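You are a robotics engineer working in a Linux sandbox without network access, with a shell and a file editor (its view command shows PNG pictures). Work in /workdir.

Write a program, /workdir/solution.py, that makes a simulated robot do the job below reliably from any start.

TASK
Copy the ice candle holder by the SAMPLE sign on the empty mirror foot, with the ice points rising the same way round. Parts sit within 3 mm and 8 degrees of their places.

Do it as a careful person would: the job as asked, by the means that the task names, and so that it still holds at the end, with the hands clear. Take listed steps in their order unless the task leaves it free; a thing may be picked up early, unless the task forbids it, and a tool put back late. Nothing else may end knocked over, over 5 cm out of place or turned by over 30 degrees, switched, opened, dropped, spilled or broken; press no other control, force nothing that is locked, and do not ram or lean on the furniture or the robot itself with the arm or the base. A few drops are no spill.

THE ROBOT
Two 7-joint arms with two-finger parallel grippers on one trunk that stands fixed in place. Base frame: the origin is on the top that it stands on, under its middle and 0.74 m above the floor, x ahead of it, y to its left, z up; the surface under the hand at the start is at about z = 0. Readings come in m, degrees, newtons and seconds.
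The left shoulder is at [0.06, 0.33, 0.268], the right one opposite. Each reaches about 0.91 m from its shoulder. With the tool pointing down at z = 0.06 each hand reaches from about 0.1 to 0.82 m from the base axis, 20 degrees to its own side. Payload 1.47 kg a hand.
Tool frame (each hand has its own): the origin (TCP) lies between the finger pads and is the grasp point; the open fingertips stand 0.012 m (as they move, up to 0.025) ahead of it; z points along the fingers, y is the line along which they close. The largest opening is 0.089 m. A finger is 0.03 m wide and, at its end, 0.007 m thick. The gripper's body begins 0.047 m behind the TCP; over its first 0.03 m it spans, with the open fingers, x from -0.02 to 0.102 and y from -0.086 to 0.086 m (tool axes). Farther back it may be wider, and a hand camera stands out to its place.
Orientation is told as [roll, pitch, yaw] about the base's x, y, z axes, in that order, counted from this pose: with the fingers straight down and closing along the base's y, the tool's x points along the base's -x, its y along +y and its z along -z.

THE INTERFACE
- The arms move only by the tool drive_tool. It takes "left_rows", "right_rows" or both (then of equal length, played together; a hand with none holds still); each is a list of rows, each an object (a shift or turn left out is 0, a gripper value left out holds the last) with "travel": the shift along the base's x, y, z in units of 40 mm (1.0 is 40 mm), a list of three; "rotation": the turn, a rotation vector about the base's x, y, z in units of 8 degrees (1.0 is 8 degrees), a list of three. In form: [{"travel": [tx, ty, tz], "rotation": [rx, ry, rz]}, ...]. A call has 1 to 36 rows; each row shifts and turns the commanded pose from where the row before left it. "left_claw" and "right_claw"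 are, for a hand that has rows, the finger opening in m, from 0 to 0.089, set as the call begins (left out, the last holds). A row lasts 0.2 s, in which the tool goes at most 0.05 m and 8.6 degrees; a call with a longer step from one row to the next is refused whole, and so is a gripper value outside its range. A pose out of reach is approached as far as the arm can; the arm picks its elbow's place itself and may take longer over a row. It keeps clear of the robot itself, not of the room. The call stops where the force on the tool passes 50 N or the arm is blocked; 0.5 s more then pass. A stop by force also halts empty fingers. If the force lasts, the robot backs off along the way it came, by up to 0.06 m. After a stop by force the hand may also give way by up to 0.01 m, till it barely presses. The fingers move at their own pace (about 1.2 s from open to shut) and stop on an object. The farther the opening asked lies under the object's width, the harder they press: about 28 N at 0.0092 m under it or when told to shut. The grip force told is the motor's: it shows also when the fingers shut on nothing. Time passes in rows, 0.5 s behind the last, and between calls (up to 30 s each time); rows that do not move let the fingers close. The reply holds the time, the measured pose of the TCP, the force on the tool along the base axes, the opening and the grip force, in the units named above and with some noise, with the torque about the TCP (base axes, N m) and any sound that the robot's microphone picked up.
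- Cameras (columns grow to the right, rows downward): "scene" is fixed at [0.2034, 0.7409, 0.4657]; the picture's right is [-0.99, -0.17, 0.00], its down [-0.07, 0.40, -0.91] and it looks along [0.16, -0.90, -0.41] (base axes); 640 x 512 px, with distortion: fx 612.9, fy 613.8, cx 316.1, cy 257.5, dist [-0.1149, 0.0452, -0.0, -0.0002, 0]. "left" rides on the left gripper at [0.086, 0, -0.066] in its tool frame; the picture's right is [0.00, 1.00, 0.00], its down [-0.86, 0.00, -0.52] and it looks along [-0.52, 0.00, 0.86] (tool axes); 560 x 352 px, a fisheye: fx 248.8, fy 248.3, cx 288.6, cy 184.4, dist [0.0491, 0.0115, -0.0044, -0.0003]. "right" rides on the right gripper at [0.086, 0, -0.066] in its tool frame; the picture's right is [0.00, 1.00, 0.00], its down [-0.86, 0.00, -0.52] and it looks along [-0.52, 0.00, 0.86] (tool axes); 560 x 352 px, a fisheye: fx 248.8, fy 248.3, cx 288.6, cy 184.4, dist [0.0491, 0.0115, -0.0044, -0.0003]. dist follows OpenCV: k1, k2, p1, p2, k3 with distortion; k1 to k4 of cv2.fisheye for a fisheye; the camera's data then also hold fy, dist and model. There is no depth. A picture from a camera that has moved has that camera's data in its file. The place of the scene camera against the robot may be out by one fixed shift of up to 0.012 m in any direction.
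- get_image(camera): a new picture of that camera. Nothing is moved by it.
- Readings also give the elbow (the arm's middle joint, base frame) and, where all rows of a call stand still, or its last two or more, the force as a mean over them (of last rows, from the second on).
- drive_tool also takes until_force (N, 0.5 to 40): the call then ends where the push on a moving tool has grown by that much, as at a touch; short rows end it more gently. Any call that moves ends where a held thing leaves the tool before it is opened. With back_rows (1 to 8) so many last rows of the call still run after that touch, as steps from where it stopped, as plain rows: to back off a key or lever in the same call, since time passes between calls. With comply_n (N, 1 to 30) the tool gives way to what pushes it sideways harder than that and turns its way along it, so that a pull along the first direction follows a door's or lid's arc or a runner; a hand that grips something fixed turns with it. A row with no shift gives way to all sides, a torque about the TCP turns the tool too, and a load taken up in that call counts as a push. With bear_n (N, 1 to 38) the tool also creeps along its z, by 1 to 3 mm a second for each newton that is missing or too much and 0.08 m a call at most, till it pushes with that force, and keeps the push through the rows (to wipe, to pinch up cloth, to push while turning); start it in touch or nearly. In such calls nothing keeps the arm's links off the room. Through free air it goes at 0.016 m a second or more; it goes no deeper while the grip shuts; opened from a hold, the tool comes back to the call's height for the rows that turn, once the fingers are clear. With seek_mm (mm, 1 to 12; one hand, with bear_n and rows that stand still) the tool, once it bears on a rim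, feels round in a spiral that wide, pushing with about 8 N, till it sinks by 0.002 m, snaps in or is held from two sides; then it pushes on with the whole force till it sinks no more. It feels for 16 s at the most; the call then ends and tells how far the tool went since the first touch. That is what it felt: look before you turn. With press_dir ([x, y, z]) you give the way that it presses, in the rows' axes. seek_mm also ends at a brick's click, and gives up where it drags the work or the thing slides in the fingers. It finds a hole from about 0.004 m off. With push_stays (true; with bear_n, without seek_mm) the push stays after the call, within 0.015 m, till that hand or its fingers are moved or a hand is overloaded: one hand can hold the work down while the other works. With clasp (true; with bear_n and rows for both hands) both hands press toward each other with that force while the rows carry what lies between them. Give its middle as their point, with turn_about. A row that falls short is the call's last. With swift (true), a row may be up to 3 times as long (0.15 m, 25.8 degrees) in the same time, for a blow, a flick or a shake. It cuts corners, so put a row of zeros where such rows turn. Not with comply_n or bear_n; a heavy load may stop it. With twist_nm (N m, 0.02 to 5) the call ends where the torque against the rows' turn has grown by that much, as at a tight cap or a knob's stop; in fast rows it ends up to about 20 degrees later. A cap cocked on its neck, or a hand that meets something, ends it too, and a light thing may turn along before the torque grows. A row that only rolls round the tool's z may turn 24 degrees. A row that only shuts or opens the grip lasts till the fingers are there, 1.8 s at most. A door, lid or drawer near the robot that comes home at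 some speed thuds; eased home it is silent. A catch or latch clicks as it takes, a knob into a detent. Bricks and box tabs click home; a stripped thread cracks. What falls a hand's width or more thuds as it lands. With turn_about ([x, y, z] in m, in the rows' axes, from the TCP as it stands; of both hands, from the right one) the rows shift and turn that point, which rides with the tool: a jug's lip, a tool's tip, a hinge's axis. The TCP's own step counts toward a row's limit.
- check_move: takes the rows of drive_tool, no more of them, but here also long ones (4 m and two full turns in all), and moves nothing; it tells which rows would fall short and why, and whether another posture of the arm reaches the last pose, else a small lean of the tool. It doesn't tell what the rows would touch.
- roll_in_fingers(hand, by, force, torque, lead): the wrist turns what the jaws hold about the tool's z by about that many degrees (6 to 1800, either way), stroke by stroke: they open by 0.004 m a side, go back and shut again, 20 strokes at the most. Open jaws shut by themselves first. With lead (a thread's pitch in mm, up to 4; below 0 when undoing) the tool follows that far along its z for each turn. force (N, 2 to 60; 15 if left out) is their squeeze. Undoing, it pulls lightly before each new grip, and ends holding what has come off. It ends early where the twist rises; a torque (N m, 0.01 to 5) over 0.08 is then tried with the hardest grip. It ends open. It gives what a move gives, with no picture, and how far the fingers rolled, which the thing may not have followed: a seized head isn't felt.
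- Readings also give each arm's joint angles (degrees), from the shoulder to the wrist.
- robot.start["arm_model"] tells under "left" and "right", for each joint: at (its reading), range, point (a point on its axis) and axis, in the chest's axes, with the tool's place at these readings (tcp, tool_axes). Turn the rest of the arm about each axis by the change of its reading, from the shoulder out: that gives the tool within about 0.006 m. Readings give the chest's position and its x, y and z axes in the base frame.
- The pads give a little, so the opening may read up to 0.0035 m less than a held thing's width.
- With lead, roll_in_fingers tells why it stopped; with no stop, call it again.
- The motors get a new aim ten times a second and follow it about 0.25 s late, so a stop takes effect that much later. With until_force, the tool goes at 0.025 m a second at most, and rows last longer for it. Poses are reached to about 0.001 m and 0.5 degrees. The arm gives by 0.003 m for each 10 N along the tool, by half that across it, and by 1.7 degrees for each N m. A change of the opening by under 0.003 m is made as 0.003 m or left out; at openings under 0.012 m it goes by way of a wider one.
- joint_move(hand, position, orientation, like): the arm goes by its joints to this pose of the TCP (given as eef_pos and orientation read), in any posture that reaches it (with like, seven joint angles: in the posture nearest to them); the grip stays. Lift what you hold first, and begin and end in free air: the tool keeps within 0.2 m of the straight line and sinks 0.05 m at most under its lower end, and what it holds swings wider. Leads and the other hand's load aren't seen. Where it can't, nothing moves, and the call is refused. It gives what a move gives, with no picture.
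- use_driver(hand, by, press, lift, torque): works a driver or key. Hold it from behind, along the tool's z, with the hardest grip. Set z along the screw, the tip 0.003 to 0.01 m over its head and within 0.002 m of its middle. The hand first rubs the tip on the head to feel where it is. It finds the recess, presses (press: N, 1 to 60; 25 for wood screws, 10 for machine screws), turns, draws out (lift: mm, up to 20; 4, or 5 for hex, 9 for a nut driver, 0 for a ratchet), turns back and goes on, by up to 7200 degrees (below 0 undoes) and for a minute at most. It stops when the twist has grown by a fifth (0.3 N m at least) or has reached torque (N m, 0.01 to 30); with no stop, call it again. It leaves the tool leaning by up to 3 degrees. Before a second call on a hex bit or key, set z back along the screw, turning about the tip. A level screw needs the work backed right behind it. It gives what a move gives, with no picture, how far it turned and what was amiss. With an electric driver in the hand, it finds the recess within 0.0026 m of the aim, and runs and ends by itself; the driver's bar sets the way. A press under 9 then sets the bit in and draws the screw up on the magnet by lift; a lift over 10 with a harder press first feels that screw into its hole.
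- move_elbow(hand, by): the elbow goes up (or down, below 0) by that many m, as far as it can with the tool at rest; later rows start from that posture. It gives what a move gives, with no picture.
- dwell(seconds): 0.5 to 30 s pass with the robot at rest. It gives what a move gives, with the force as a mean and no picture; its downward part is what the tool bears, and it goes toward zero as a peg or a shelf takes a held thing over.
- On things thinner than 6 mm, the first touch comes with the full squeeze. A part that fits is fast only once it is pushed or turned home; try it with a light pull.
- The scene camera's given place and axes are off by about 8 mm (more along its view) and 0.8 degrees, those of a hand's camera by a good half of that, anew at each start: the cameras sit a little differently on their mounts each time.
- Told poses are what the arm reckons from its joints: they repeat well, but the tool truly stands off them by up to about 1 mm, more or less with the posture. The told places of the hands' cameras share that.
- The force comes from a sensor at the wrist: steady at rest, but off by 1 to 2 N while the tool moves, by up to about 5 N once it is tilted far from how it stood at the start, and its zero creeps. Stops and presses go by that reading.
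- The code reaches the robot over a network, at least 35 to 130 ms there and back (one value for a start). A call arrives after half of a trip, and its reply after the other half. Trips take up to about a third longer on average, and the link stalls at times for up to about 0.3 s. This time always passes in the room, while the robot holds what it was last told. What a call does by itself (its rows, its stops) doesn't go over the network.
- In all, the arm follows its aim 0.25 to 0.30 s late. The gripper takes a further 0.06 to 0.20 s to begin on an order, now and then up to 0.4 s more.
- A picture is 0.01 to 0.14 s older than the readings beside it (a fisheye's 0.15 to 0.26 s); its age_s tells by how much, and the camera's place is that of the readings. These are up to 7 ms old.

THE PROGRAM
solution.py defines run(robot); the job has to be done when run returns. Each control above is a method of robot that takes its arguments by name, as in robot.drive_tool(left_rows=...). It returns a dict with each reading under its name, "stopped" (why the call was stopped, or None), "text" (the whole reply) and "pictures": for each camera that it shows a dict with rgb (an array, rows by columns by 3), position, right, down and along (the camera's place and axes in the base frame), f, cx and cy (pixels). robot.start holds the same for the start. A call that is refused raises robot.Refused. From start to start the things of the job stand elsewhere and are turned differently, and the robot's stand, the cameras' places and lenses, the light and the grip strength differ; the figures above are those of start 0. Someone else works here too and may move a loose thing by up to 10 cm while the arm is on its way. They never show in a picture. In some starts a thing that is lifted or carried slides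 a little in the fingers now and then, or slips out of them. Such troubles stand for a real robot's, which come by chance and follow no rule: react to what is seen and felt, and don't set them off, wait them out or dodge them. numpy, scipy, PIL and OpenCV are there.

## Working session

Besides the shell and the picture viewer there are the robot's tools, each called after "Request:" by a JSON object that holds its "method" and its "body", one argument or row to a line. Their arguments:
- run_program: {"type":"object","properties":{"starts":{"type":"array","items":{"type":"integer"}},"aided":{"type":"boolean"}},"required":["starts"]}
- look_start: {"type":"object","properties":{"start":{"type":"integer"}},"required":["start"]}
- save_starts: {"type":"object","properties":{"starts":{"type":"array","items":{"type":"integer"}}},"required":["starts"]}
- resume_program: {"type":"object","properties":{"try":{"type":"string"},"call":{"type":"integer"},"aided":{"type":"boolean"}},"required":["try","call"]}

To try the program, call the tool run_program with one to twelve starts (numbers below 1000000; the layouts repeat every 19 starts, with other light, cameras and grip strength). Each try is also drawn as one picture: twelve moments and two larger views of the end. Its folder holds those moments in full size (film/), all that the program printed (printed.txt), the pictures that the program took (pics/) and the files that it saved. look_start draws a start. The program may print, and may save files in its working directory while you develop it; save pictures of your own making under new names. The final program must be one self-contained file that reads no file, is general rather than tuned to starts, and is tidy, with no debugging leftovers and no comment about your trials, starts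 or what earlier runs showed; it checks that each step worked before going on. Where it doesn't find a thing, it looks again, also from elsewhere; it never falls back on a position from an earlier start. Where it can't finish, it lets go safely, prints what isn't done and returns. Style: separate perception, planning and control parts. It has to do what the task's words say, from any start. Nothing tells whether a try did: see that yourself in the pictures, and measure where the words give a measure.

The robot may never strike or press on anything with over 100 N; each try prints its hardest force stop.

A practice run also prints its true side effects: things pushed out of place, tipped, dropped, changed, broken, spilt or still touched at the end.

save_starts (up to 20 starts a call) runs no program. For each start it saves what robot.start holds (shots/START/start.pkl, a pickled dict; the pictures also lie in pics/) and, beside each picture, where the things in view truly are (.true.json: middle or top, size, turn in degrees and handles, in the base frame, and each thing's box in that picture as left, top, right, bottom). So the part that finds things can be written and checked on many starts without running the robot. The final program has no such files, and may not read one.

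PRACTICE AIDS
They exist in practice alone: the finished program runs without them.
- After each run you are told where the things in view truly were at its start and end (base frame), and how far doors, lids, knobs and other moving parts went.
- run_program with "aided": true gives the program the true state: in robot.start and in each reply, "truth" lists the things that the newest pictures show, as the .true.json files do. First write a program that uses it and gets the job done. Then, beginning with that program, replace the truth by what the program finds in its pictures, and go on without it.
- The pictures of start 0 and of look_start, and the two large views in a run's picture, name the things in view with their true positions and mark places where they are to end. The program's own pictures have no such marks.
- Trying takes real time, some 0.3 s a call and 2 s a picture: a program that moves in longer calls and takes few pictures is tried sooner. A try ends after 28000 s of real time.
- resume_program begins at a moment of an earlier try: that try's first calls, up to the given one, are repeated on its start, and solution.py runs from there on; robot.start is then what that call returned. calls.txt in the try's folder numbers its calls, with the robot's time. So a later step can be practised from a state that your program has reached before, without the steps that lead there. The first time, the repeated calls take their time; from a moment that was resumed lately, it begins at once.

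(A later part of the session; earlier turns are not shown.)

```bash
cd /workdir; cat src/40_control.py src/50_job.py dev/debug_tail.py dev/mk.sh
```

```text
# ======================================================================================
# Control
# ======================================================================================

def rows_along(poses):
    return [{"travel": ((b - a)[:3, 3] / 0.04).tolist(),
             "rotation": (turn_vector(b[:3, :3] @ a[:3, :3].T) / (8 * DEG)).tolist()}
            for a, b in zip(poses, poses[1:])]


class Arm:
    """One arm with its gripper and its camera."""

    def __init__(self, robot, readings, hand):
        self.robot, self.readings, self.hand = robot, readings, hand
        shoulder = np.add(robot.start["chest position"], robot.start["arm_model"][hand]["point"][0])
        self.reach = Reach(shoulder, SIDE[hand])
        self.camera = Camera()
        self.rest = self.reach.tool([SIDE[hand] * 18 * DEG, 0.38, 0.33, np.pi, 0, 0, 0])
        self.aim, self.aim_readings = self.tool, 1

    def reading(self, name):
        return np.asarray(self.readings[f"{self.hand}_{name}"], float)

    @property
    def tool(self):
        turned = Rotation.from_euler("xyz", self.reading("orientation"), degrees=True)
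        return pose_of(self.reading("eef_pos"), turned.as_matrix() @ TOOL_DOWN)

    @property
    def opening(self):
        return float(self.reading("grip_width"))

    def is_at(self, pose, distance=0.002, angle=1.2 * DEG):
        error = inverse(pose) @ self.tool
        return np.linalg.norm(error[:3, 3]) < distance and np.linalg.norm(turn_vector(error[:3, :3])) < angle

    def track(self, aim, stopped):
        """Rows count from the commanded pose, round which the tool comes to rest: average the readings."""
        self.aim_readings = min(self.aim_readings + 1, 5) if self.is_at(aim) and not stopped else 1
        error = inverse(aim) @ self.tool
        self.aim = nudged(aim, np.r_[error[:3, 3], turn_vector(error[:3, :3])] / self.aim_readings, aim)

    def path(self, waypoints, stride, sweep):
        return self.reach.path(self.aim, self.reading("joint angles")[6] * DEG, waypoints, stride, sweep)

    def play(self, rows, opening=None, **options):
        """Play rows; returns whether they were stopped."""
        if opening is not None:
            options[f"{self.hand}_claw"] = float(np.clip(opening, 0, WIDEST))
        for first in range(0, len(rows), 36):
            try:
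                reply = self.robot.drive_tool(**{f"{self.hand}_rows": rows[first:first + 36]}, **options)
            except self.robot.Refused as refusal:
                raise Trouble(f"a move was refused ({refusal})") from None
            self.readings.update(reply)
            if reply["stopped"]:
                note("stopped", reply["stopped"][:110] * ("as much as was asked" not in reply["stopped"]), self.reading("wrist_force"), self.reading("wrist_torque"))
                return True
        return False

    def drive(self, waypoints, stride, sweep, **options):
        stopped = self.play(rows_along(self.path(waypoints, stride, sweep)) + [{}] * 2, **options)
        self.track(waypoints[-1], stopped)
        return stopped

    def can_follow(self, waypoints):
        poses = self.path(waypoints, 0.12, 35 * DEG)
        if not all(in_work_area(pose) for pose in poses[1:]):
            note("check area")
            return False
        rows = rows_along(poses)
        try:
            text = self.robot.check_move(**{f"{self.hand}_rows": rows})["text"]
            if "fall short" in text:
                note("check", self.hand, len(rows), text[:130])
            return "fall short" not in text
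        except self.robot.Refused as refusal:
            note("check refused", str(refusal))
            return False

    def move(self, *waypoints, stride=0.045, opening=None):
        """Go through the waypoints and come to rest; returns whether the last one was reached."""
        stopped = self.drive(waypoints, stride, 8 * DEG, opening=opening)
        if not stopped and not self.is_at(waypoints[-1]):
            stopped = self.drive(waypoints[-1:], stride, 8 * DEG)
            note("moved again", (self.tool - waypoints[-1])[:3, 3] * 1000, self.reading("joint angles"))
        return not stopped and self.is_at(waypoints[-1], 0.003, 2 * DEG)

    def go(self, *waypoints, **options):
        if not self.move(*waypoints, **options):
            raise Trouble(f"the {self.hand} arm was stopped on its way")

    def feel(self, target, stride, force):
        """Go to a pose unless the hand or its load touches something; returns whether it did."""
        return self.drive([target], stride, 2 * DEG, until_force=force)

    def set_opening(self, opening):
        self.play([{}] * 3, opening)
        for _ in range(4):
            before = self.opening
            self.play([{}])
            if abs(self.opening - before) < 0.0005:
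                break

    def look(self):
        picture = self.robot.get_image(camera=self.hand)["pictures"][self.hand]
        return View(picture, self.camera, self.tool, self.opening)

    def rise(self):
        target = raised(self.aim, self.opening)
        if not self.is_at(target, 0.003):
            self.move(target, stride=0.02)

    def raise_elbow(self):
        """Bring the elbow back over the line from shoulder to hand, from which it drifts in long moves."""
        outward = unit((to_world(self.aim, -WRIST_BACK * Z) - self.reach.column) * [1, 1, 0])
        if abs((self.reading("elbow") - self.reach.column) @ np.cross(Z, outward)) > 0.08:
            note("elbow", self.hand, self.reading("elbow"), self.reading("joint angles"))
            with suppress(self.robot.Refused):
                self.readings.update(self.robot.move_elbow(hand=self.hand, by=0.2))
            note("elbow now", self.reading("elbow"), self.reading("joint angles"), (self.tool - self.aim)[:3, 3] * 1000)
            self.track(self.aim, True)

    def park(self):
        if not self.is_at(self.rest, 0.02, 10 * DEG):
            self.rise()
            self.move(self.rest)
            self.raise_elbow()


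class Handling:
    """Carries out one transfer, and checks each step by sight and touch."""

    def __init__(self, arm, scene, transfer):
        self.arm, self.scene, self.transfer, self.part = arm, scene, transfer, transfer.part
        self.gripped = None

    @property
    def grasp(self):
        return self.transfer.grasp

    @property
    def holding(self):
        return self.gripped is not None and self.arm.opening > self.gripped - 0.005

    @property
    def load(self):
        return replace(self.part, pose=self.arm.aim @ inverse(self.grasp.pose))

    def perform(self):
        self.approach()
        self.take()
        self.carry()
        if self.transfer.purpose == SEAT:
            self.insert()
        else:
            self.set_down()

    def relocate(self, views):
        self.scene.watch(views[-1])
        self.part.pose = self.transfer.origin = locate_closely(self.part, views, self.scene.others(self.part))

    def hover(self):
        """The tool's pose with the fingertips just above the part."""
        tool = self.part.pose @ self.grasp.pose
        tips = to_world(tool, fingertip_corners(self.grasp.opening))
        return shifted(tool, (self.part.surface[:, 2].max() + 0.006 - tips[:, 2].min()) * Z)

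    def approach(self):
        """Bring the open hand over the part, looking at it from two sides on the way."""
        arm, way = self.arm, self.transfer.way_there()
        lookout = next((pose for pose in side_views(self.part.centre, way[-1]) if arm.can_follow([pose, *way])), way[0])
        arm.go(lookout, opening=WIDEST)
        views = [arm.look()]
        self.relocate(views)
        arm.go(self.transfer.way_there()[0], opening=self.grasp.opening)
        arm.go(self.hover(), stride=0.02)
        self.relocate(views + [arm.look()])
        if Room(self.scene, self.part).clearance(shifted(self.part.pose @ self.grasp.pose, 0.002 * Z), self.grasp.opening) < -0.001:
            raise Trouble(f"there is no room for the fingers at the {self.part.name}")

    def take(self):
        arm, tool = self.arm, self.part.pose @ self.grasp.pose
        arm.go(self.hover(), stride=0.01)
        if arm.feel(tool, 0.004, 4) and not arm.is_at(tool, 0.004, 2 * DEG):
            raise Trouble(f"the fingers met something at the {self.part.name}")
        held = inverse(arm.tool) @ self.part.pose
        self.grasp.pose = inverse(pose_of(held[:3, 3] * [1, 0, 1], self.grasp.pose[:3, :3].T))
        arm.set_opening(self.grasp.width - 0.011)
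        note("grip", arm.opening, self.grasp.width, (arm.tool - tool)[:3, 3] * 1000, arm.reading("wrist_force"))
        if not -0.0045 < arm.opening - self.grasp.width < 0.004:
            arm.set_opening(self.grasp.opening)
            raise Trouble(f"the fingers did not close on the {self.part.name}")
        self.gripped, self.part.pose = arm.opening, None

    def bring(self, *waypoints, stride):
        """Move with the part and make sure that it came along."""
        arrived = self.arm.move(*waypoints, stride=stride)
        if not self.holding:
            raise Trouble(f"the {self.part.name} slipped out of the fingers")
        if not arrived:
            raise Trouble(f"the arm was stopped with the {self.part.name}")

    def over_goal(self, height):
        return shifted(self.transfer.goal @ self.grasp.pose, height * Z)

    def carry(self):
        self.bring(self.transfer.lifted(self.transfer.origin), stride=0.015)
        self.bring(self.transfer.lifted(self.transfer.goal), stride=0.03)

    def measure(self):
        """See how the part now sits in the fingers, and where its seat is."""
        view, scene, transfer = self.arm.look(), self.scene, self.transfer
        self.grasp.pose = inverse(locate_in_hand(self.part, inverse(self.grasp.pose), view))
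        view.held = (self.part.name, inverse(self.grasp.pose))
        scene.watch(view)
        if transfer.purpose == SEAT:
            on_foot = inverse(scene.foot.pose) @ transfer.goal
            scene.follow_foot([view], [self.load])
            transfer.goal = scene.foot.pose @ on_foot

    def lower(self, offset, force):
        """Lower the part till it touches; returns how far it then is above its goal."""
        self.arm.feel(shifted(self.over_goal(-0.003), offset), 0.001, force)
        if not self.holding:
            raise Trouble(f"the {self.part.name} slipped out of the fingers")
        note("down", (self.arm.tool - self.over_goal(0))[:3, 3] * 1000)
        return (self.arm.tool - self.over_goal(0))[2, 3]

    def feel_in(self, tries):
        """Lower the part into its seat; where it lands on the rim, try a little beside."""
        depth, offset, touches = self.part.seat_depth, np.zeros(3), []
        for _ in range(tries):
            self.bring(shifted(self.over_goal(depth + 0.004), offset), stride=0.01)
            height = self.lower(offset, 6)
            if 0.003 < height < depth - 0.001:
                height = self.lower(offset, 8)
            if height < depth / 2:
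                return True
            touches.append((offset, height))
            offset = next_try(touches, self.arm.aim)
            self.bring(shifted(self.arm.aim, max(depth + 0.004 - height, 0.002) * Z), stride=0.005)
        return False

    def insert(self):
        self.measure()
        for tries in (3, 8, 16):
            self.bring(self.over_goal(self.part.seat_depth + 0.012), stride=0.02)
            self.measure()
            if self.feel_in(tries):
                break
        else:
            raise Trouble(f"the {self.part.name} does not go into its seat")
        self.part.seated = True
        view = self.let_go()
        self.scene.follow_foot([view])
        self.scene.shows_seated(self.part, [view])

    def set_down(self):
        for height in (0.02, 0.005):
            self.measure()
            self.bring(self.over_goal(height), stride=0.02)
        if self.lower(np.zeros(3), 3) > 0.006:
            raise Trouble(f"the {self.part.name} met something on its way down")
        self.scene.watch(self.let_go())

    def let_go(self):
        self.arm.set_opening(self.arm.opening + RELEASE_GAP)
        self.gripped, self.part.pose = None, self.transfer.goal
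        self.arm.rise()
        return self.arm.look()


# ======================================================================================
# The job
# ======================================================================================

MOST_ATTEMPTS = 6
MOST_SURVEYS = 8


class Job:
    def __init__(self, robot):
        readings = dict(robot.start)
        self.arms = {hand: Arm(robot, readings, hand) for hand in HANDS}
        self.reaches = {hand: arm.reach for hand, arm in self.arms.items()}
        self.scene = scene = Scene([np.zeros(3)] + [reach.column for reach in self.reaches.values()])
        # The two tallest points come last, as they would be in the way of the hand.
        self.order = (*scene.points[:4], scene.cup, scene.light, *scene.points[4:])
        self.hand, self.surveys, self.attempts = "left", 0, Counter()

    def take_turn(self, hand):
        self.arms[OTHER[hand]].park()
        self.hand = hand
        self.arms[hand].raise_elbow()
        return self.arms[hand]

    def survey(self):
        self.surveys += 1
        views = []
        for hand in (self.hand, OTHER[self.hand]):
            arm, own = self.take_turn(hand), []
            arm.rise()
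            for pose in survey_poses(SIDE[hand], self.surveys - 1):
                arm.move(pose, opening=WIDEST)
                own.append(arm.look())
                arm.raise_elbow()
            arm.camera.learn_tints(own)
            views += own
        self.scene.update(views)
        for part in self.scene.parts + [self.scene.foot]: note("found", part)

    def first_reachable(self, transfers, way):
        """The cheapest transfer whose way the arm can follow; after a miss, unlike ones come first."""
        options, misses = [(transfer, transfer.likeness()) for transfer in transfers], Counter()
        for _ in range(min(len(options), 40)):
            costs = [transfer.cost + 0.15 * (transfer.hand != self.hand) + 0.5 * misses[keys[0]] + 0.5 * misses[keys[1]]
                     for transfer, keys in options]
            transfer, keys = options.pop(np.argmin(costs))
            if self.take_turn(transfer.hand).can_follow(way(transfer)):
                return transfer
            misses.update(keys)
        return None

    def choose(self, part):
        """A transfer that brings the part nearer to its seat, or else one that takes a neighbour away."""
        scene = self.scene
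        neighbours = [other for other in scene.parts if other is not part and other.pose is not None
                      and not other.seated and flat_distance(other.centre, part.centre) < 0.13]
        for thing in [part] + sorted(neighbours, key=lambda other: flat_distance(other.centre, part.centre)):
            room = Room(scene, thing)
            grasps = find_grasps(thing, room)
            for purpose in purposes_for(scene, thing):
                if purpose != SEAT or thing is part:
                    transfers = plan_transfers(room, thing, grasps, purpose, self.reaches)
                    transfer = self.first_reachable(transfers, lambda each: each.way_there() + each.way_on())
                    note("plan", thing.name, purpose, len(transfers), transfer)
                    if transfer:
                        return transfer
        raise Trouble(f"neither hand can take the {part.name}")

    def put_aside(self, handling):
        """Free the hand: set its load down on a free spot, or else where it came from."""
        arm, load, room = handling.arm, handling.load, Room(self.scene, handling.part)
        transfers = plan_transfers(room, load, [handling.grasp], STAND, {arm.hand: arm.reach})
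        back = replace(handling.transfer, origin=load.pose, goal=handling.transfer.origin, purpose=STAND)
        handling.transfer = self.first_reachable(transfers, Transfer.way_on) or back
        note("aside", handling.transfer)
        try:
            handling.carry()
            handling.bring(handling.over_goal(0.03), stride=0.02)
            handling.lower(np.zeros(3), 3)
        except Trouble as trouble:
            print(f"Setback: {trouble}.")
        handling.let_go()

    def advance(self, part):
        self.attempts[part] += 1
        if part.pose is None:
            raise Trouble(f"the {part.name} is not in sight")
        transfer = self.choose(part)
        handling = Handling(self.arms[transfer.hand], self.scene, transfer)
        try:
            handling.perform()
        except Trouble as trouble:
            note("TROUBLE", str(trouble))
            if handling.holding:
                self.put_aside(handling)
            raise

    def next_part(self):
        scene = self.scene
        return next((part for part in self.order if not part.seated and self.attempts[part] < MOST_ATTEMPTS
                     and (part is not scene.light or scene.cup.seated)), None)

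    def inspect(self):
        """Look at the holder from three sides."""
        arm, scene, views = self.take_turn(self.hand), self.scene, []
        bearing = arm.reach.coordinates(pose_of(scene.foot.centre, TOOL_DOWN))[0]
        for winding in (60, 180, 300):
            arm.move(tool_pose([*scene.foot.centre[:2], 0.165], bearing + winding * DEG) @ pose_of(0.02 * X), opening=WIDEST)
            views.append(arm.look())
        scene.follow_foot(views)
        return [part for part in scene.parts if not scene.shows_seated(part, views)]

    def build(self):
        stale = True
        while not stale or self.surveys < MOST_SURVEYS:
            try:
                if stale:
                    self.survey()
                    stale = False
                part = self.next_part()
                if part is None:
                    print("not seated:", [part.name for part in self.inspect()])
                    break
                self.advance(part)
            except Trouble as trouble:
                print(f"Setback: {trouble}.")
                stale = True
        self.arms[self.hand].park()


def run(robot):
    Job(robot).build()


# ---- development hooks ----
import pickle, time, traceback
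_LOG = {"views": [], "truth": {}, "job": None, "t0": time.time()}
def _true(part):
    for t in _LOG["truth"].values():
        if part.is_point and "ice point" in t["name"] and abs(t["size"][2] - part.shape.length) < .002: return t
        if not part.is_point and part.name in t["name"]: return t
def _fmt(v):
    if isinstance(v, Thing):
        t = _true(v)
        if v.pose is None: return v.name + " nowhere"
        return f"{v.name[:9]} at {_fmt(v.centre*1000)} tilt {tilt_of(v.pose)/DEG:.1f}" + (f" | err {_fmt((v.centre - t['centre'])*1000)} true tilt {t['tilt']}" + (f" yawerr {wrap(yaw_of(v.pose)/DEG - t['yaw'], 60):.0f}" if v.is_point and t['tilt'] < 10 else "") if t else "")
    if isinstance(v, Transfer):
        w = v.way_there() + v.way_on(); d = lambda p: f"{_fmt(p[:3,3]*1000)} yaw {split_turn(p)[0]/DEG:.0f} lean {_fmt(split_turn(p)[1][:2]/DEG)}"
        return f"{v.hand} {v.purpose} cost {v.cost:.2f} open {v.grasp.opening:.3f} len {held_length(v.part.shape, v.grasp.pose, v.grasp.width):.3f} pick {d(w[1])} place {d(w[-1])}"
    if isinstance(v, np.ndarray): return "[" + " ".join(("%.2f" if abs(x) < 1 else "%.1f") % x for x in v.ravel()) + "]"
    if isinstance(v, (float, np.floating)): return "%.4g" % v
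    return str(v)
_print = print
_LOG["said"] = []
def print(*values, **k):
    _LOG["said"].append(" ".join(map(str, values))); _print(*values, **k)
def note(*values):
    if values[0] == "option": return
    _print("%5.0f v%d" % (_LOG["job"].arms["left"].readings["clock"], len(_LOG["views"]) - 1), *map(_fmt, values), flush=True)
class _Spy:
    def __init__(self, robot): self._r = robot
    def __getattr__(self, name):
        f = getattr(self._r, name)
        if name not in ("get_image", "drive_tool", "dwell", "joint_move"): return f
        def call(**k):
            r = f(**k)
            for t in r.get("truth") or []: _LOG["truth"][t["name"], tuple(t.get("size", ()))] = t
            if name == "get_image": _LOG["pic"] = dict(r["pictures"][k["camera"]], cam=k["camera"])
            for line in r["text"].split("\n"):
                if "sound" in line or "heard" in line: note("SOUND", line)
            return r
        return call
_look = Arm.look
def _spy_look(self):
    v = _look(self); sc = _LOG["job"].scene
    rec = dict(pic=_LOG["pic"], tool=v.tool, opening=v.opening, truth=list(_LOG["truth"].values()), foot=sc.foot.pose,
               parts={p.name: (p.pose, p.seated) for p in sc.parts}, clock=self.readings["clock"], view=v, corr=self.camera.correction.copy(), nominal=_LOG.get("nominal"))
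    _LOG["views"].append(rec)
    for old in _LOG["views"][:-3]:
        if "view" in old: old["held"] = getattr(old.pop("view"), "held", None)
    return v
Arm.look = _spy_look
_take = Handling.take
def _spy_take(self):
    _take(self); _LOG["nominal"] = (self.part.name, inverse(self.grasp.pose))
Handling.take = _spy_take
_init = Job.__init__
def _spy_init(self, robot):
    _init(self, robot); _LOG["job"] = self
Job.__init__ = _spy_init
_run = run
def run(robot):
    try: _run(_Spy(robot))
    except Exception: print("CRASH", traceback.format_exc())
    job = _LOG["job"]
    for old in _LOG["views"]:
        if "view" in old: old["held"] = getattr(old.pop("view"), "held", None)
    sc = job.scene
    pickle.dump(dict(views=_LOG["views"], cams={h: vars(a.camera) for h, a in job.arms.items()}, sample=sc.sample, seats={p.name: p.seat for p in sc.parts},
                     blocks={k: b and (b.pose, b.size) for k, b in [("board", sc.board), ("stand", sc.stand), ("sign", sc.sign)] + list(enumerate(sc.racks))}), open("log.pkl", "wb"))
    _print(" " * 3200 + "real %.0f s, %d pictures" % (time.time() - _LOG["t0"], len(_LOG["views"])), " | ".join(_LOG["said"])[-700:])
cd /workdir; cat src/[0-9]*.py > dev/built.py; cat src/[0-9]*.py dev/debug_tail.py $1 > solution.py; python3 -c "import solution"
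```

```bash
cd /workdir; sed -n 45,400p src/20_perception.py
```

```text
    def __init__(self, picture, camera, tool, opening):
        axes = Rotation.from_matrix(np.column_stack([picture[k] for k in ("right", "down", "along")]))
        self.told = pose_of(picture["position"], axes.as_matrix())
        self.camera, self.tool, self.opening = camera, camera.steady_tool(self.told, tool), opening
        self.focus = np.array([picture["f"], picture.get("fy", picture["f"])])
        self.middle = np.array([picture["cx"], picture["cy"]])
        self.bend = np.r_[np.asarray(picture["dist"], float)[3::-1], 1]
        self.rgb = cv2.GaussianBlur(np.asarray(picture["rgb"], np.float32), (0, 0), 0.6)
        red, green, blue = np.moveaxis(np.log(self.rgb + 4), -1, 0)
        self.tint = np.dstack([red - blue, green - (red + blue) / 2])
        self.classify()

    def pose(self, correction=None):
        correction = self.camera.correction if correction is None else correction
        return self.told @ pose_of(correction[:3], turn(correction[3:]))

    @property
    def eye(self):
        return to_world(self.told, self.camera.correction[:3])

    def project(self, points, correction=None):
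        local = to_local(self.pose(correction), points)
        off_axis = np.hypot(local[..., 0], local[..., 1]) + 1e-12
        angle = np.minimum(np.arctan2(off_axis, local[..., 2]), 1.6)
        scale = angle * np.polyval(self.bend, angle * angle) / off_axis
        return local[..., :2] * scale[..., None] * self.focus + self.middle

    def classify(self):
        """Soft masks by colour. Glass, mirror and white lie between the board's and the wood's tint."""
        board, wood = self.camera.board_tint, self.camera.wood_tint
        tint = self.tint - (board + wood) / 2
        warmth = tint[..., 0] / ((wood[0] - board[0]) / 2)
        green = cv2.GaussianBlur(tint[..., 1] - warmth * (wood[1] - board[1]) / 2, (0, 0), 0.7)
        teal, purple = ramp(green, 0.04, 0.16), ramp(-green, 0.06, 0.16)
        plain = 1 - np.maximum(teal, purple)
        grey = ramp(-np.abs(warmth), -0.85, -0.5)
        solid = cv2.morphologyEx(np.maximum(grey, 1 - plain), cv2.MORPH_OPEN, np.ones((5, 5)))
        self.masks = {"solid": solid, "clear": solid * plain, "teal": teal, "purple": purple,
                      "wood": ramp(warmth, 0.0, 0.5) * plain, "board": ramp(-warmth, 0.3, 0.7) * plain}
        self.valid = self._valid()

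    def _valid(self):
        """The pixels inside the lens's circle that the hand does not hide."""
        light = cv2.GaussianBlur(self.rgb.max(2), (0, 0), 1.5)
        labels, _ = ndimage.label(light < 14)
        corners = labels[[0, 0, -1, -1], [0, -1, 0, -1]]
        valid = np.uint8(~np.isin(labels, corners[corners > 0]))
        for box in hand_boxes(self.opening)[:FINGER_BOXES + 1]:
            points = np.array(list(product(*np.linspace(*box, 3).T)))
            cv2.fillConvexPoly(valid, cv2.convexHull(np.int32(self.project(to_world(self.tool, points)))), 0)
        return cv2.erode(valid, np.ones((7, 7)), borderValue=0).astype(np.float32)

    def sees(self, points):
        return sample(self.valid, self.project(points)) > 0.99

    def profiles(self, middle, half, offsets):
        """Colours across pieces of edges, averaged along each: places, normals, colours, in sight."""
        place = self.project(middle)
        along = self.project(middle + half) - place
        normal = unit(along[:, ::-1] * [1, -1])
        across = place[:, None] + offsets[:, None] * normal[:, None]
        pixels = across[:, :, None] + np.linspace(-0.7, 0.7, 5)[:, None] * along[:, None, None]
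        in_sight = sample(self.valid, across).min(1) > 0.99
        return place, normal, sample(self.rgb, pixels).mean(2), in_sight


def vote(views, points, names):
    """For each mask, the share of the views in which the points fall on it; and how many see them."""
    sums = np.zeros((len(names) + 1,) + points.shape[:-1], np.float32)
    for view in views:
        pixels = view.project(points).astype(np.float32)
        for total, mask in zip(sums, [view.masks[name] for name in names] + [1]):
            total += sample(mask * view.valid, pixels)
    return dict(zip(names, sums / np.maximum(sums[-1], 1))), sums[-1]


def best_peaks(response, offsets, reach):
    """In each row the offset and the height of the best peak; near ones are preferred."""
    left, middle, right = response[:, :-2], response[:, 1:-1], response[:, 2:]
    merit = middle * ((middle > left) & (middle >= right)) * np.exp(-(offsets[1:-1] / reach) ** 2)
    at = np.arange(len(merit)), merit.argmax(1)
    bend = np.minimum(left[at] - 2 * middle[at] + right[at], -1e-9)
    between = np.clip((left[at] - right[at]) / (2 * bend), -1, 1) * (offsets[1] - offsets[0])
    return offsets[1:-1][at[1]] + between, middle[at] * (merit[at] > 0)


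# ---- the board, and the cameras' mounts from its edges --------------------------------

CELL = 0.004
GRID = np.stack(np.meshgrid(np.arange(0.02, 0.70, CELL), np.arange(-0.58, 0.56, CELL),
                            np.arange(0.002, 0.13, CELL), indexing="ij"), -1)


def layer(height):
    return round((height - GRID[0, 0, 0, 2]) / CELL)


def find_board(views):
    share, seen = vote(views, GRID[:, :, layer(BOARD_TOP)], ["board"])
    labels, count = ndimage.label(ndimage.binary_opening((share["board"] > 0.5) & (seen > 1.5)))
    if not count:
        raise Trouble("the blue board is not in sight")
    cells = GRID[:, :, 0, :2][labels == np.bincount(labels[labels > 0]).argmax()]
    centre, size, angle = cv2.minAreaRect(np.float32(cells))
    return Block(upright([*centre, 0], angle * DEG), (*size, BOARD_TOP))


def calibrate(views, board):
    """Fit the cameras' mounts and the board so that its edges agree in all views."""
    cameras = list(dict.fromkeys(view.camera for view in views))
    shares = [np.linspace(0.03, 0.97, int(board.size[i % 2] / 0.013))[:, None] for i in range(4)]

    def board_from(values):
        return Block(upright([*values[:2], 0], values[2]), (*values[3:5], BOARD_TOP))

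    def outline(values):
        corners = board_from(values).top_corners
        sides = list(zip(corners, np.roll(corners, -1, 0) - corners, shares))
        return (np.vstack([start + way * share for start, way, share in sides]),
                np.vstack([unit(way) * 0.005 + 0 * share for _, way, share in sides]))

    def correction(values, view):
        return values[5:].reshape(-1, 6)[cameras.index(view.camera)]

    def sight(view, values, reach):
        offsets = np.arange(-reach - 3, reach + 3.1, 0.5)
        place, normal, colours, good = view.profiles(*outline(values), offsets)
        warmth = (colours[..., 0] - colours[..., 2]) / (colours.mean((1, 2))[:, None] + 10)
        shift, height = best_peaks(warmth[:, 4:-8] - warmth[:, 8:-4], offsets[6:-6], 2 * reach)
        found = place + shift[:, None] * normal
        good &= (height > 0.08) & (sample(view.masks["board"], found + 4 * normal) > 0.8)
        good &= sample(view.masks["wood"], found - 4 * normal) > 0.8
        return good, found[good], normal[good]

    def errors(values, sights):
        middle = outline(values)[0]
        misses = [((view.project(middle[good], correction(values, view)) - found) * normal).sum(1)
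                  for view, (good, found, normal) in zip(views, sights)]
        return np.concatenate(misses + [values[5:] / 0.03])

    values = np.r_[board.pose[:2, 3], yaw_of(board.pose), board.size[:2],
                   np.ravel([camera.correction for camera in cameras])]
    for reach in (14, 7, 3, 2):
        sights = [sight(view, values, reach) for view in views]
        values = least_squares(errors, values, args=(sights,), loss="cauchy", f_scale=reach / 5, x_scale=1e-3).x
        for view in views:
            view.camera.correction = correction(values, view)
    misses = errors(values, sights)
    if len(misses) < 20 * len(views) or np.median(np.abs(misses)) > 0.6:
        raise Trouble("the pictures of the board do not agree")
    for view in views:
        view.classify()
    return board_from(values)


# ---- fitting a model to the pictures ---------------------------------------------------

def hidden(points, eye, bodies):
    """Which points have one of the bodies (shape, pose) between them and the eye."""
    rays = points[:, None] + np.arange(0.003, 0.16, 0.004)[:, None] * unit(eye - points)[:, None]
    covered = np.zeros(len(points), bool)
    for shape, pose, margin in bodies:
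        covered |= (shape.depth(to_local(pose, rays)) > -margin).any(1)
    return covered


def sight_edges(view, shape, pose, reach, screens):
    """Look across a model's edges for their images: model points, places, normals, weights."""
    edges = shape.edges
    facing = np.einsum("nfk,nk->nf", edges.normals, unit(to_local(pose, view.eye) - edges.middle))
    outline = (facing.min(1) <= 0) & (facing.max(1) > 0)
    shown = outline | ((facing.min(1) > 0.2) & (edges.kind != SMOOTH))
    bodies = [(shape, pose, -0.001)] + [(thing.shape, thing.pose, 0.0015) for thing in screens]
    shown[shown] = ~hidden(to_world(pose, edges.middle[shown]), view.eye, bodies)
    middle, half = to_world(pose, edges.middle[shown]), edges.half[shown] @ pose[:3, :3].T
    distance = np.linalg.norm(to_world(pose, shape.centre) - view.eye)
    wide = int(np.clip(round(2 * 0.0022 * view.focus[0] / distance), 4, 9))
    offsets = np.arange(-2 * reach - wide - 1, 2 * reach + wide + 2) / 2
    place, normal, colours, good = view.profiles(middle, half, offsets)
    colours = colours / (colours.mean((1, 2), keepdims=True) + 10)
    red, green, blue = np.moveaxis(colours, -1, 0)
    light = colours.mean(2)
    channels = np.dstack([light, 1.5 * (red - blue), 1.5 * (green - (red + blue) / 2)])

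    def moved(values, by):
        return values[:, wide + by:values.shape[1] - wide + by]

    step = np.linalg.norm(moved(channels, 2) - moved(channels, -2), axis=2)
    broad = ndimage.gaussian_filter1d(light, wide / 4, axis=1)
    rise, fall = moved(broad, 0) - moved(broad, -wide), moved(broad, 0) - moved(broad, wide)
    ridge = np.sqrt(np.maximum(rise, 0) * np.maximum(fall, 0))
    is_ridge = edges.kind[shown] == RIDGE
    shift, height = best_peaks(np.where(is_ridge[:, None], ridge, step), offsets[wide:-wide], reach)
    weight = ramp(height, 0.03, 0.15) * np.where(outline[shown] | is_ridge, 1, 0.5)
    return edges.middle[shown][good], (place + shift[:, None] * normal)[good], normal[good], weight[good]


@dataclass
class Fit:
    pose: np.ndarray
    agreement: float
    spread: np.ndarray


def fit_edges(shape, pose, views, leeway, frame=None, screens=(), reaches=(4, 3, 2, 2)):
    """Move a model until its edges lie on those in the pictures.

    leeway tells how far the pose may be off along and about the axes of the frame.
    """
    frame = pose_of(pose[:3, 3]) if frame is None else frame
    stiffness = np.diag(1 / (np.asarray(leeway) + 1e-6) ** 2)
    change, probes = np.zeros(6), np.vstack([np.zeros(6), 1e-5 * np.eye(6)])
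    for reach in reaches:
        poses = nudged(pose, change + probes, frame)
        rows, weights = [], []
        for view in views:
            points, found, normal, weight = sight_edges(view, shape, poses[0], reach, screens)
            placed = np.stack([to_world(each, points) for each in poses])
            rows.append(((view.project(placed) - found) * normal).sum(2).T)
            weights.append(weight)
        rows, weights = np.vstack(rows), np.concatenate(weights)
        miss, slope, step = rows[:, 0], (rows[:, 1:] - rows[:, :1]) / 1e-5, np.zeros(6)
        for _ in range(8):
            trust = weights / (1 + ((miss + slope @ step) / (0.3 * reach)) ** 2)
            firmness = slope.T @ (trust[:, None] * slope) + stiffness
            step = -np.linalg.solve(firmness, slope.T @ (trust * miss) + stiffness @ change)
        change += step
    agreement = np.sum(weights * (np.abs(miss + slope @ step) < 0.8)) / max(len(weights), 20)
    return Fit(nudged(pose, change, frame), agreement, np.sqrt(np.diag(np.linalg.inv(firmness))))


def outline_scores(thing, poses, views):
    """For each pose, how well the outline parts the thing's colour from the rest (up to 1).

    The ends of a point tell its length and count double; its glassy base fades into the ground.
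    """
    edges, total, count = thing.shape.edges, np.zeros(len(poses)), np.zeros(len(poses))
    outward = edges.normals.sum(1)
    lever = np.einsum("nfk,nk->nf", edges.normals, edges.middle)
    for view in views:
        eyes = np.einsum("pkj,pk->pj", poses[:, :3, :3], view.eye - poses[:, :3, 3])
        facing = np.einsum("nfk,pk->pnf", edges.normals, eyes, optimize=True) > lever
        which, edge = np.nonzero(facing[..., 0] != facing[..., 1])
        middle, half, out = (np.einsum("njk,nk->nj", poses[which, :3, :3], vectors[edge])
                             for vectors in (edges.middle, edges.half, outward))
        middle += poses[which, :3, 3]
        ray = middle - view.eye
        across = np.cross(unit(ray), half)
        weight = np.linalg.norm(across, axis=1)
        gap = 2.0 * np.linalg.norm(ray, axis=1) / view.focus[0] * np.sign((across * out).sum(1))
        across = unit(across) * gap[:, None]
        pixels = view.project(np.stack([middle - across, middle + across]))
        weight *= sample(view.valid, pixels).min(0)
        if thing.is_point:
            weight *= np.where(poses[which, 2, 2] > 0.7, ramp(edges.middle[edge, 2], 0.006, 0.022), 1)
            weight *= np.where(np.abs(edges.normals[edge, :, 2]).max(1) > 0.1, 2, 1)
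        inside, outside = sample(view.masks["solid" if thing.colour == "purple" else thing.colour], pixels)
        total += np.bincount(which, weight * (inside - outside), len(poses))
        count += np.bincount(which, weight, len(poses))
    return total / np.maximum(count, 0.03)


def climb(thing, pose, views, leeway, frame=None, rounds=7):
    """Search round a pose for the one whose outline fits best: that pose and its score."""
    frame = pose_of(to_world(pose, thing.shape.centre), pose[:3, :3]) if frame is None else frame
    random = np.random.default_rng(0)
    mean, spread = np.zeros(6), np.asarray(leeway, float)
    best = mean
    for _ in range(rounds):
        changes = np.vstack([best, mean, mean + spread * random.normal(size=(46, 6))])
        scores = outline_scores(thing, nudged(pose, changes, frame), views)
        elite = changes[np.argsort(-scores)[:8]]
        best, mean, spread = elite[0], elite.mean(0), 0.35 * spread + 0.6 * elite.std(0)
    return nudged(pose, best, frame), scores.max()


def nearest_views(views, point, count):
    seeing = [view for view in views if view.sees(point[None])[0]]
    return sorted(seeing, key=lambda view: np.linalg.norm(view.eye - point))[:count]


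def fit_foot(foot, pose, views, screens=(), any_yaw=False):
    """Fit a foot to its bright rims, trying all turns of it if asked to."""
    leeway = (0.004, 0.004, 0.001, 0, 0, 0.1)
    if any_yaw:
        starts = [pose @ upright((0, 0, 0), yaw) for yaw in np.arange(-25, 35, 10) * DEG]
        fits = [fit_edges(foot.shape, start, views, leeway, None, screens, (6, 4, 3)) for start in starts]
        pose = max(fits, key=lambda fit: fit.agreement).pose
    return fit_edges(foot.shape, pose, views, leeway, None, screens)


# ---- finding things in the whole scene -------------------------------------------------

class Hull:
    """The room above the table, carved by several views: where do all of them show a colour?"""

    def __init__(self, views):
        self.views = views
        self.share, self.seen = vote(views, GRID, ["solid", "clear", "teal", "purple", "wood"])
        for share in self.share.values():
            share *= self.seen > 1.9

    def read(self, name, points):
        index = np.rint((points - GRID[0, 0, 0]) / CELL).astype(int)
        return self.share[name][tuple(np.moveaxis(np.clip(index, 0, np.array(GRID.shape[:3]) - 1), -1, 0))]


def match_block(evidence, size):
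    """The place where a box of this size covers most of the evidence and leaves least round it."""
    reach = np.arange(-26, 27) * CELL
    cells = np.stack(np.meshgrid(reach, reach, indexing="ij"), -1)
    best = (-np.inf, None)
    for yaw in np.arange(0, 180, 2) * DEG:
        outside = (np.abs(cells @ turn(yaw * Z)[:2, :2]) - np.array(size[:2]) / 2).max(-1)
        inner = ramp(-outside, -CELL / 2, CELL / 2)
        kernel = (2 * inner - ramp(-outside, -0.010, -0.006)) / inner.sum()
        score = cv2.resize(cv2.filter2D(evidence, -1, kernel), None, fx=4, fy=4, interpolation=cv2.INTER_CUBIC)
        if score.max() > best[0]:
            at = (np.array(np.unravel_index(score.argmax(), score.shape)) - 1.5) / 4
            best = (score.max(), Block(upright([*(GRID[0, 0, 0, :2] + at * CELL), BOARD_TOP], yaw), size))
    return best[1] if best[0] > 0.35 else None


def find_discs(hull, free):
    """The middles of the two mirror feet; the one that carries more comes last."""
    reach = np.arange(-22, 23) * CELL
    radius = np.hypot(*np.meshgrid(reach, reach))
    inner, outer = radius < FOOT_RADIUS, (radius > FOOT_RADIUS + CELL) & (radius < FOOT_RADIUS + 4 * CELL)
    score = cv2.filter2D(hull.share["solid"][:, :, layer(BOARD_TOP + MIRROR_TOP)] * free, -1,
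                         inner / inner.sum() - outer / outer.sum())
    discs = []
    for _ in range(2):
        if score.max() < 0.5:
            raise Trouble("the two mirror feet are not both in sight")
        centre = np.r_[GRID[:, :, 0, :2][np.unravel_index(score.argmax(), score.shape)], BOARD_TOP]
        distance = flat_distance(GRID[:, :, 0], centre)
        discs.append((np.sum(hull.share["teal"][distance < FOOT_RADIUS] > 0.6), centre))
        score[distance < 1.8 * FOOT_RADIUS] = 0
    return [centre for _, centre in sorted(discs, key=lambda disc: disc[0])]


def read_sample(hull, centre, points):
    """How the sample is built: the bearing of its shortest point and the way round (+1 or -1)."""
    bearings = np.arange(0, 360, 2) * DEG
    views, best = nearest_views(hull.views, centre + 0.06 * Z, 8), {}
    for way in (1, -1):
        scores = sum(outline_scores(point, np.array([upright(centre, bearing) @ socket_pose(way * rank)
                                                     for bearing in bearings]), views)
                     for rank, point in enumerate(points))
        best[way] = (scores.max(), bearings[scores.argmax()])
    way = max(best, key=best.get)
    if best[way][0] < 1.08 * best[-way][0]:
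        raise Trouble("the order of the sample's points is not clear")
    return best[way][1], way
```

```bash
cd /workdir; cat dev/ed.py dev/sv.py dev/so.py dev/lg.py dev/lib.py dev/p.sh dev/t8.py; ls; ls runs 2>/dev/null; ls /tmp/*.pkl; nproc
```

```text
M='/workdir/src/10_models.py'; P='/workdir/src/20_perception.py'; L='/workdir/src/30_planning.py'; C='/workdir/src/40_control.py'; J='/workdir/src/50_job.py'; D='/workdir/dev/debug_tail.py'
def sub(f, a, b):
    s=open(f).read(); assert s.count(a)==1, (f,s.count(a),a); open(f,'w').write(s.replace(a,b))
def between(f, a, b, new):
    s=open(f).read(); assert s.count(a)==1,(f,s.count(a),a); i=s.index(a); j=s.index(b,i+1) if b else len(s); open(f,'w').write(s[:i]+new+s[j:])
# survey regression: sv.py [runs...]
from lg import *
import built, os
from multiprocessing import Pool
def surveys(run):
    ends=[int(l.split()[1][1:]) for l in open(f'/workdir/runs/{run}/printed.txt') if ' survey foot' in l]
    return [(run,e) for e in ends]
def load(run,e):
    if run.startswith('sv'):
        views,_=pickle.load(open(f'/tmp/{run}.pkl','rb')); return views,Scene(COLS),truth(int(run[2:]))
    L=Log(run); views=[]; cams={h:Camera() for h in HANDS}
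    for i in range(e-13,e+1):
        r=L.R[i]; views.append(View(r['pic'],cams[r['pic']['cam']],r['tool'],r['opening']))
    for c in cams.values(): c.learn_tints([v for v in views if v.camera is c])
    return views,(Scene(COLS) if e==13 else L.scene(e)),(L.R[e]['truth'] or (truth(int(run.split('start')[1])) if e==13 else None))
def one(job):
    out=[]; built.note=lambda *a: out.append(a)
    views,sc,T=load(*job); t=time.time(); s=f'{job} '
    try: sc.update(views)
    except Trouble as e: return s+'TROUBLE '+str(e)
    worst=0
    for p in sc.parts+[sc.foot]:
        if p.pose is None: s+=f'\n   MISSING {p.name}'; continue
        try: tr,e=terr(p,T)
        except Exception: continue
        if np.abs(e).max()>3 or abs(tilt_of(p.pose)/DEG-tr['tilt'])>6: s+=f'\n   BAD {p.name} {e} tilt {tilt_of(p.pose)/DEG:.0f} true {tr["tilt"]}'
        worst=max(worst,np.abs(e).max())
    opts=[]
    for a in out:
        if a[0]=='option':
            try: tr,e=terr(a[1],T); opts.append((a[1].name[:9],np.abs(e).max()<5 and abs(tilt_of(a[1].pose)/DEG-tr['tilt'])<15,a[2],a[3],tr['tilt'],job,a[1].pose))
            except Exception: pass
    pickle.dump(opts,open(f'/tmp/opt_{job[0]}_{job[1]}.pkl','wb'))
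    return s+f' worst {worst:.1f} blocks {len(sc.blocks)} {time.time()-t:.0f}s'
if __name__=='__main__':
    jobs=[]
    for a in sys.argv[1:]:
        a,*k=a.split(':'); js=[(a,0)] if a.startswith('sv') else surveys(a)
        jobs+=[js[int(i)] for i in k] if k else js
    with Pool(2) as p:
        for r in p.imap(one,jobs): print(r,flush=True)
import glob,pickle,numpy as np
O=sum((pickle.load(open(f,'rb')) for f in glob.glob('/tmp/opt_*.pkl')),[])
for n in sorted({o[0] for o in O}):
    best={}
    for o in O:
        if o[0]==n and o[1] and o[2]+o[3]>sum(best.get(o[5],(0,))): best[o[5]]=o[2:4]
    g=np.array(list(best.values())); b=np.array([o[2:4] for o in O if o[0]==n and not o[1]]).reshape(-1,2)
    print(n,'true',len(g),'outline %.2f-%.2f'%(g[:,0].min(),g[:,0].max()),'agree %.2f-%.2f'%(g[:,1].min(),g[:,1].max()),'sum %.2f'%g.sum(1).min(),'| false',len(b),np.round(b[np.argsort(-b.sum(1))[:3]],2).tolist())
from lib import *
np.set_printoptions(suppress=True,linewidth=200,precision=2)
class Log:
    def __init__(s,d):
        s.d=pickle.load(open(glob.glob(f'/workdir/runs/{d}/log.pkl')[0],'rb')); s.cams={}; s.R=s.d['views']; s.c={}
        for h in HANDS: s.cams[h]=Camera(); vars(s.cams[h]).update(s.d['cams'][h])
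    def __getitem__(s,i):
        if i not in s.c:
            r=s.R[i]; import copy; cam=copy.copy(s.cams[r['pic']['cam']]); cam.correction=r.get('corr',cam.correction); cam.mounts=[]; s.c[i]=View(r['pic'],cam,r['tool'],r['opening'])
        return s.c[i]
    def scene(s,i):
        sc=Scene(COLS); r=s.R[i]; b={k:v and Block(*v) for k,v in s.d['blocks'].items()}
        sc.board,sc.stand,sc.sign=b['board'],b['stand'],b['sign']; sc.racks=[b[k] for k in (0,1) if k in b]
        sc.foot.pose=r['foot']; sc.sample=s.d['sample']
        for p in sc.parts: p.pose,p.seated=r['parts'][p.name]; p.seat=s.d['seats'][p.name]
        sc.sample_parts=[Thing("sample",p.shape,p.colour,sc.sample@p.seat) for p in sc.parts]+[Thing("sample",sc.foot.shape,"clear",sc.sample)]
        return sc
if __name__=='__main__':
    L=Log(sys.argv[1]); ims=[]
    for i in map(int,sys.argv[2:]):
        sc=L.scene(i); th=[(p.shape,p.pose) for p in sc.parts+[sc.foot] if p.pose is not None]
        h=L.R[i].get('held')
        if h: th.append(([p for p in sc.parts if p.name==h[0]][0].shape,L[i].tool@h[1]))
        ims.append(draw(L[i],th,scale=2))
    mont(ims,'/workdir/v/a.png',2,0.75)
import glob,sys,types
src=''.join(open(f).read() for f in sorted(glob.glob('/workdir/src/[0-9]*.py')))
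if open('/workdir/dev/built.py').read()!=src: open('/workdir/dev/built.py','w').write(src)
from built import *
import pickle,time
from data import *
from mont import mont
def tool_of(r,h): return pose_of(r[h+'_eef_pos'],Rotation.from_euler('xyz',r[h+'_orientation'],degrees=True).as_matrix()@TOOL_DOWN)
COLS=[np.array(c) for c in ((0.06,0.33),(0.06,-0.33),(0,0))]
def draw(view,things,crop=None,scale=4,half=50):
    im=np.clip(view.rgb[...,::-1],0,255).astype(np.uint8)
    if crop is not None:
        c=view.project(np.array(crop)); o=np.round(c-half); size=(2*half*scale,)*2
    else: o=np.zeros(2); size=(im.shape[1]*scale,im.shape[0]*scale)
    M=np.array([[scale,0,-o[0]*scale],[0,scale,-o[1]*scale]],float)
    im=cv2.warpAffine(im,M,size,flags=cv2.INTER_CUBIC)
    for k,(shape,pose) in enumerate(things):
        e=shape.edges
        f=np.einsum("nfk,nk->nf", e.normals, unit(to_local(pose, view.eye) - e.middle))
        sh=((f.min(1)<=0)&(f.max(1)>0))|((f.min(1)>0)&(e.kind!=SMOOTH))
        for t in (-.5,.5):
            for q in (view.project(to_world(pose,e.middle[sh]+t*e.half[sh]))-o)*scale: cv2.circle(im,tuple(np.int32(np.round(q*8))),8,[(0,0,255),(0,255,0),(0,255,255)][k%3],-1,cv2.LINE_AA,3)
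    return im
def terr(part,T):
    t=tget(T,'ice point',part.shape.length) if part.is_point else tget(T,{'candle cup':'cup','tea light':'tea light','mirror foot':'foot'}[part.name])
    return t,np.round((part.centre-t['centre'])*1000,1)
# usage: p.sh RUN [grep pattern]
grep -v '^$' /workdir/runs/$1/printed.txt | grep -E "${2:-.}" | sed 's/ ice point//; s/true tilt/tt/' | cut -c1-${3:-200}
from lib import *
np.set_printoptions(suppress=True,linewidth=200,precision=1)
reaches={h:Reach([0.06,0.33*SIDE[h],0.268],SIDE[h]) for h in HANDS}
d=lambda p: f"{p[:3,3]*1000} yaw {split_turn(p)[0]/DEG:.0f} lean {split_turn(p)[1][:2]/DEG}"
for s in sys.argv[1:]:
    views,old=pickle.load(open(f'/tmp/sv{s}.pkl','rb'))
    sc=Scene(COLS); t=time.time(); sc.update(views); print('== start',s,time.time()-t)
    for v in views:
        try: sc.watch(v)
        except Trouble as e: print('watch',e)
    for p in (*sc.points[:4],sc.cup,sc.light,*sc.points[4:]):
        for _ in range(3):
            t=time.time(); room=Room(sc,p); gr=find_grasps(p,room)
            for pu in purposes_for(sc,p):
                T=plan_transfers(room,p,gr,pu,reaches)
                if T: break
            if not T: print(p.name,'NONE'); break
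            b=min(T,key=lambda t:t.cost); print(p.name[:9],pu,len(gr),len(T),'%.1fs'%(time.time()-t),b.hand,'%.2f'%b.cost,'%.3f'%b.grasp.opening,d(b.origin@b.grasp.pose),'->',d(b.goal@b.grasp.pose))
            p.pose=b.goal; p.seated=pu==SEAT
            if p.seated: break
dev
pics
runs
shots
solution.py
src
start0
v
002_start0
003_start18
004_start0
004_start1
004_start2
004_start3
004_start4
004_start5
004_start6
004_start7
004_start8
004_start9
005_start0
006_start0
007_start0
007_start1
008_start2
008_start3
008_start4
008_start5
008_start6
008_start7
/tmp/opt_007_start0_57.pkl
/tmp/opt_008_start2_13.pkl
/tmp/opt_008_start2_27.pkl
/tmp/opt_008_start2_41.pkl
/tmp/opt_008_start3_107.pkl
/tmp/opt_008_start3_13.pkl
/tmp/opt_008_start4_107.pkl
/tmp/opt_008_start4_13.pkl
/tmp/opt_008_start4_136.pkl
/tmp/opt_008_start5_13.pkl
/tmp/opt_008_start5_136.pkl
/tmp/opt_008_start6_13.pkl
/tmp/opt_008_start6_90.pkl
/tmp/opt_008_start7_13.pkl
/tmp/opt_008_start7_142.pkl
/tmp/opt_sv0_0.pkl
/tmp/opt_sv1_0.pkl
/tmp/opt_sv8_0.pkl
/tmp/opt_sv9_0.pkl
/tmp/sv0.pkl
/tmp/sv1.pkl
/tmp/sv2.pkl
/tmp/sv3.pkl
/tmp/sv4.pkl
/tmp/sv5.pkl
/tmp/sv6.pkl
/tmp/sv7.pkl
/tmp/sv8.pkl
/tmp/sv9.pkl
2
```

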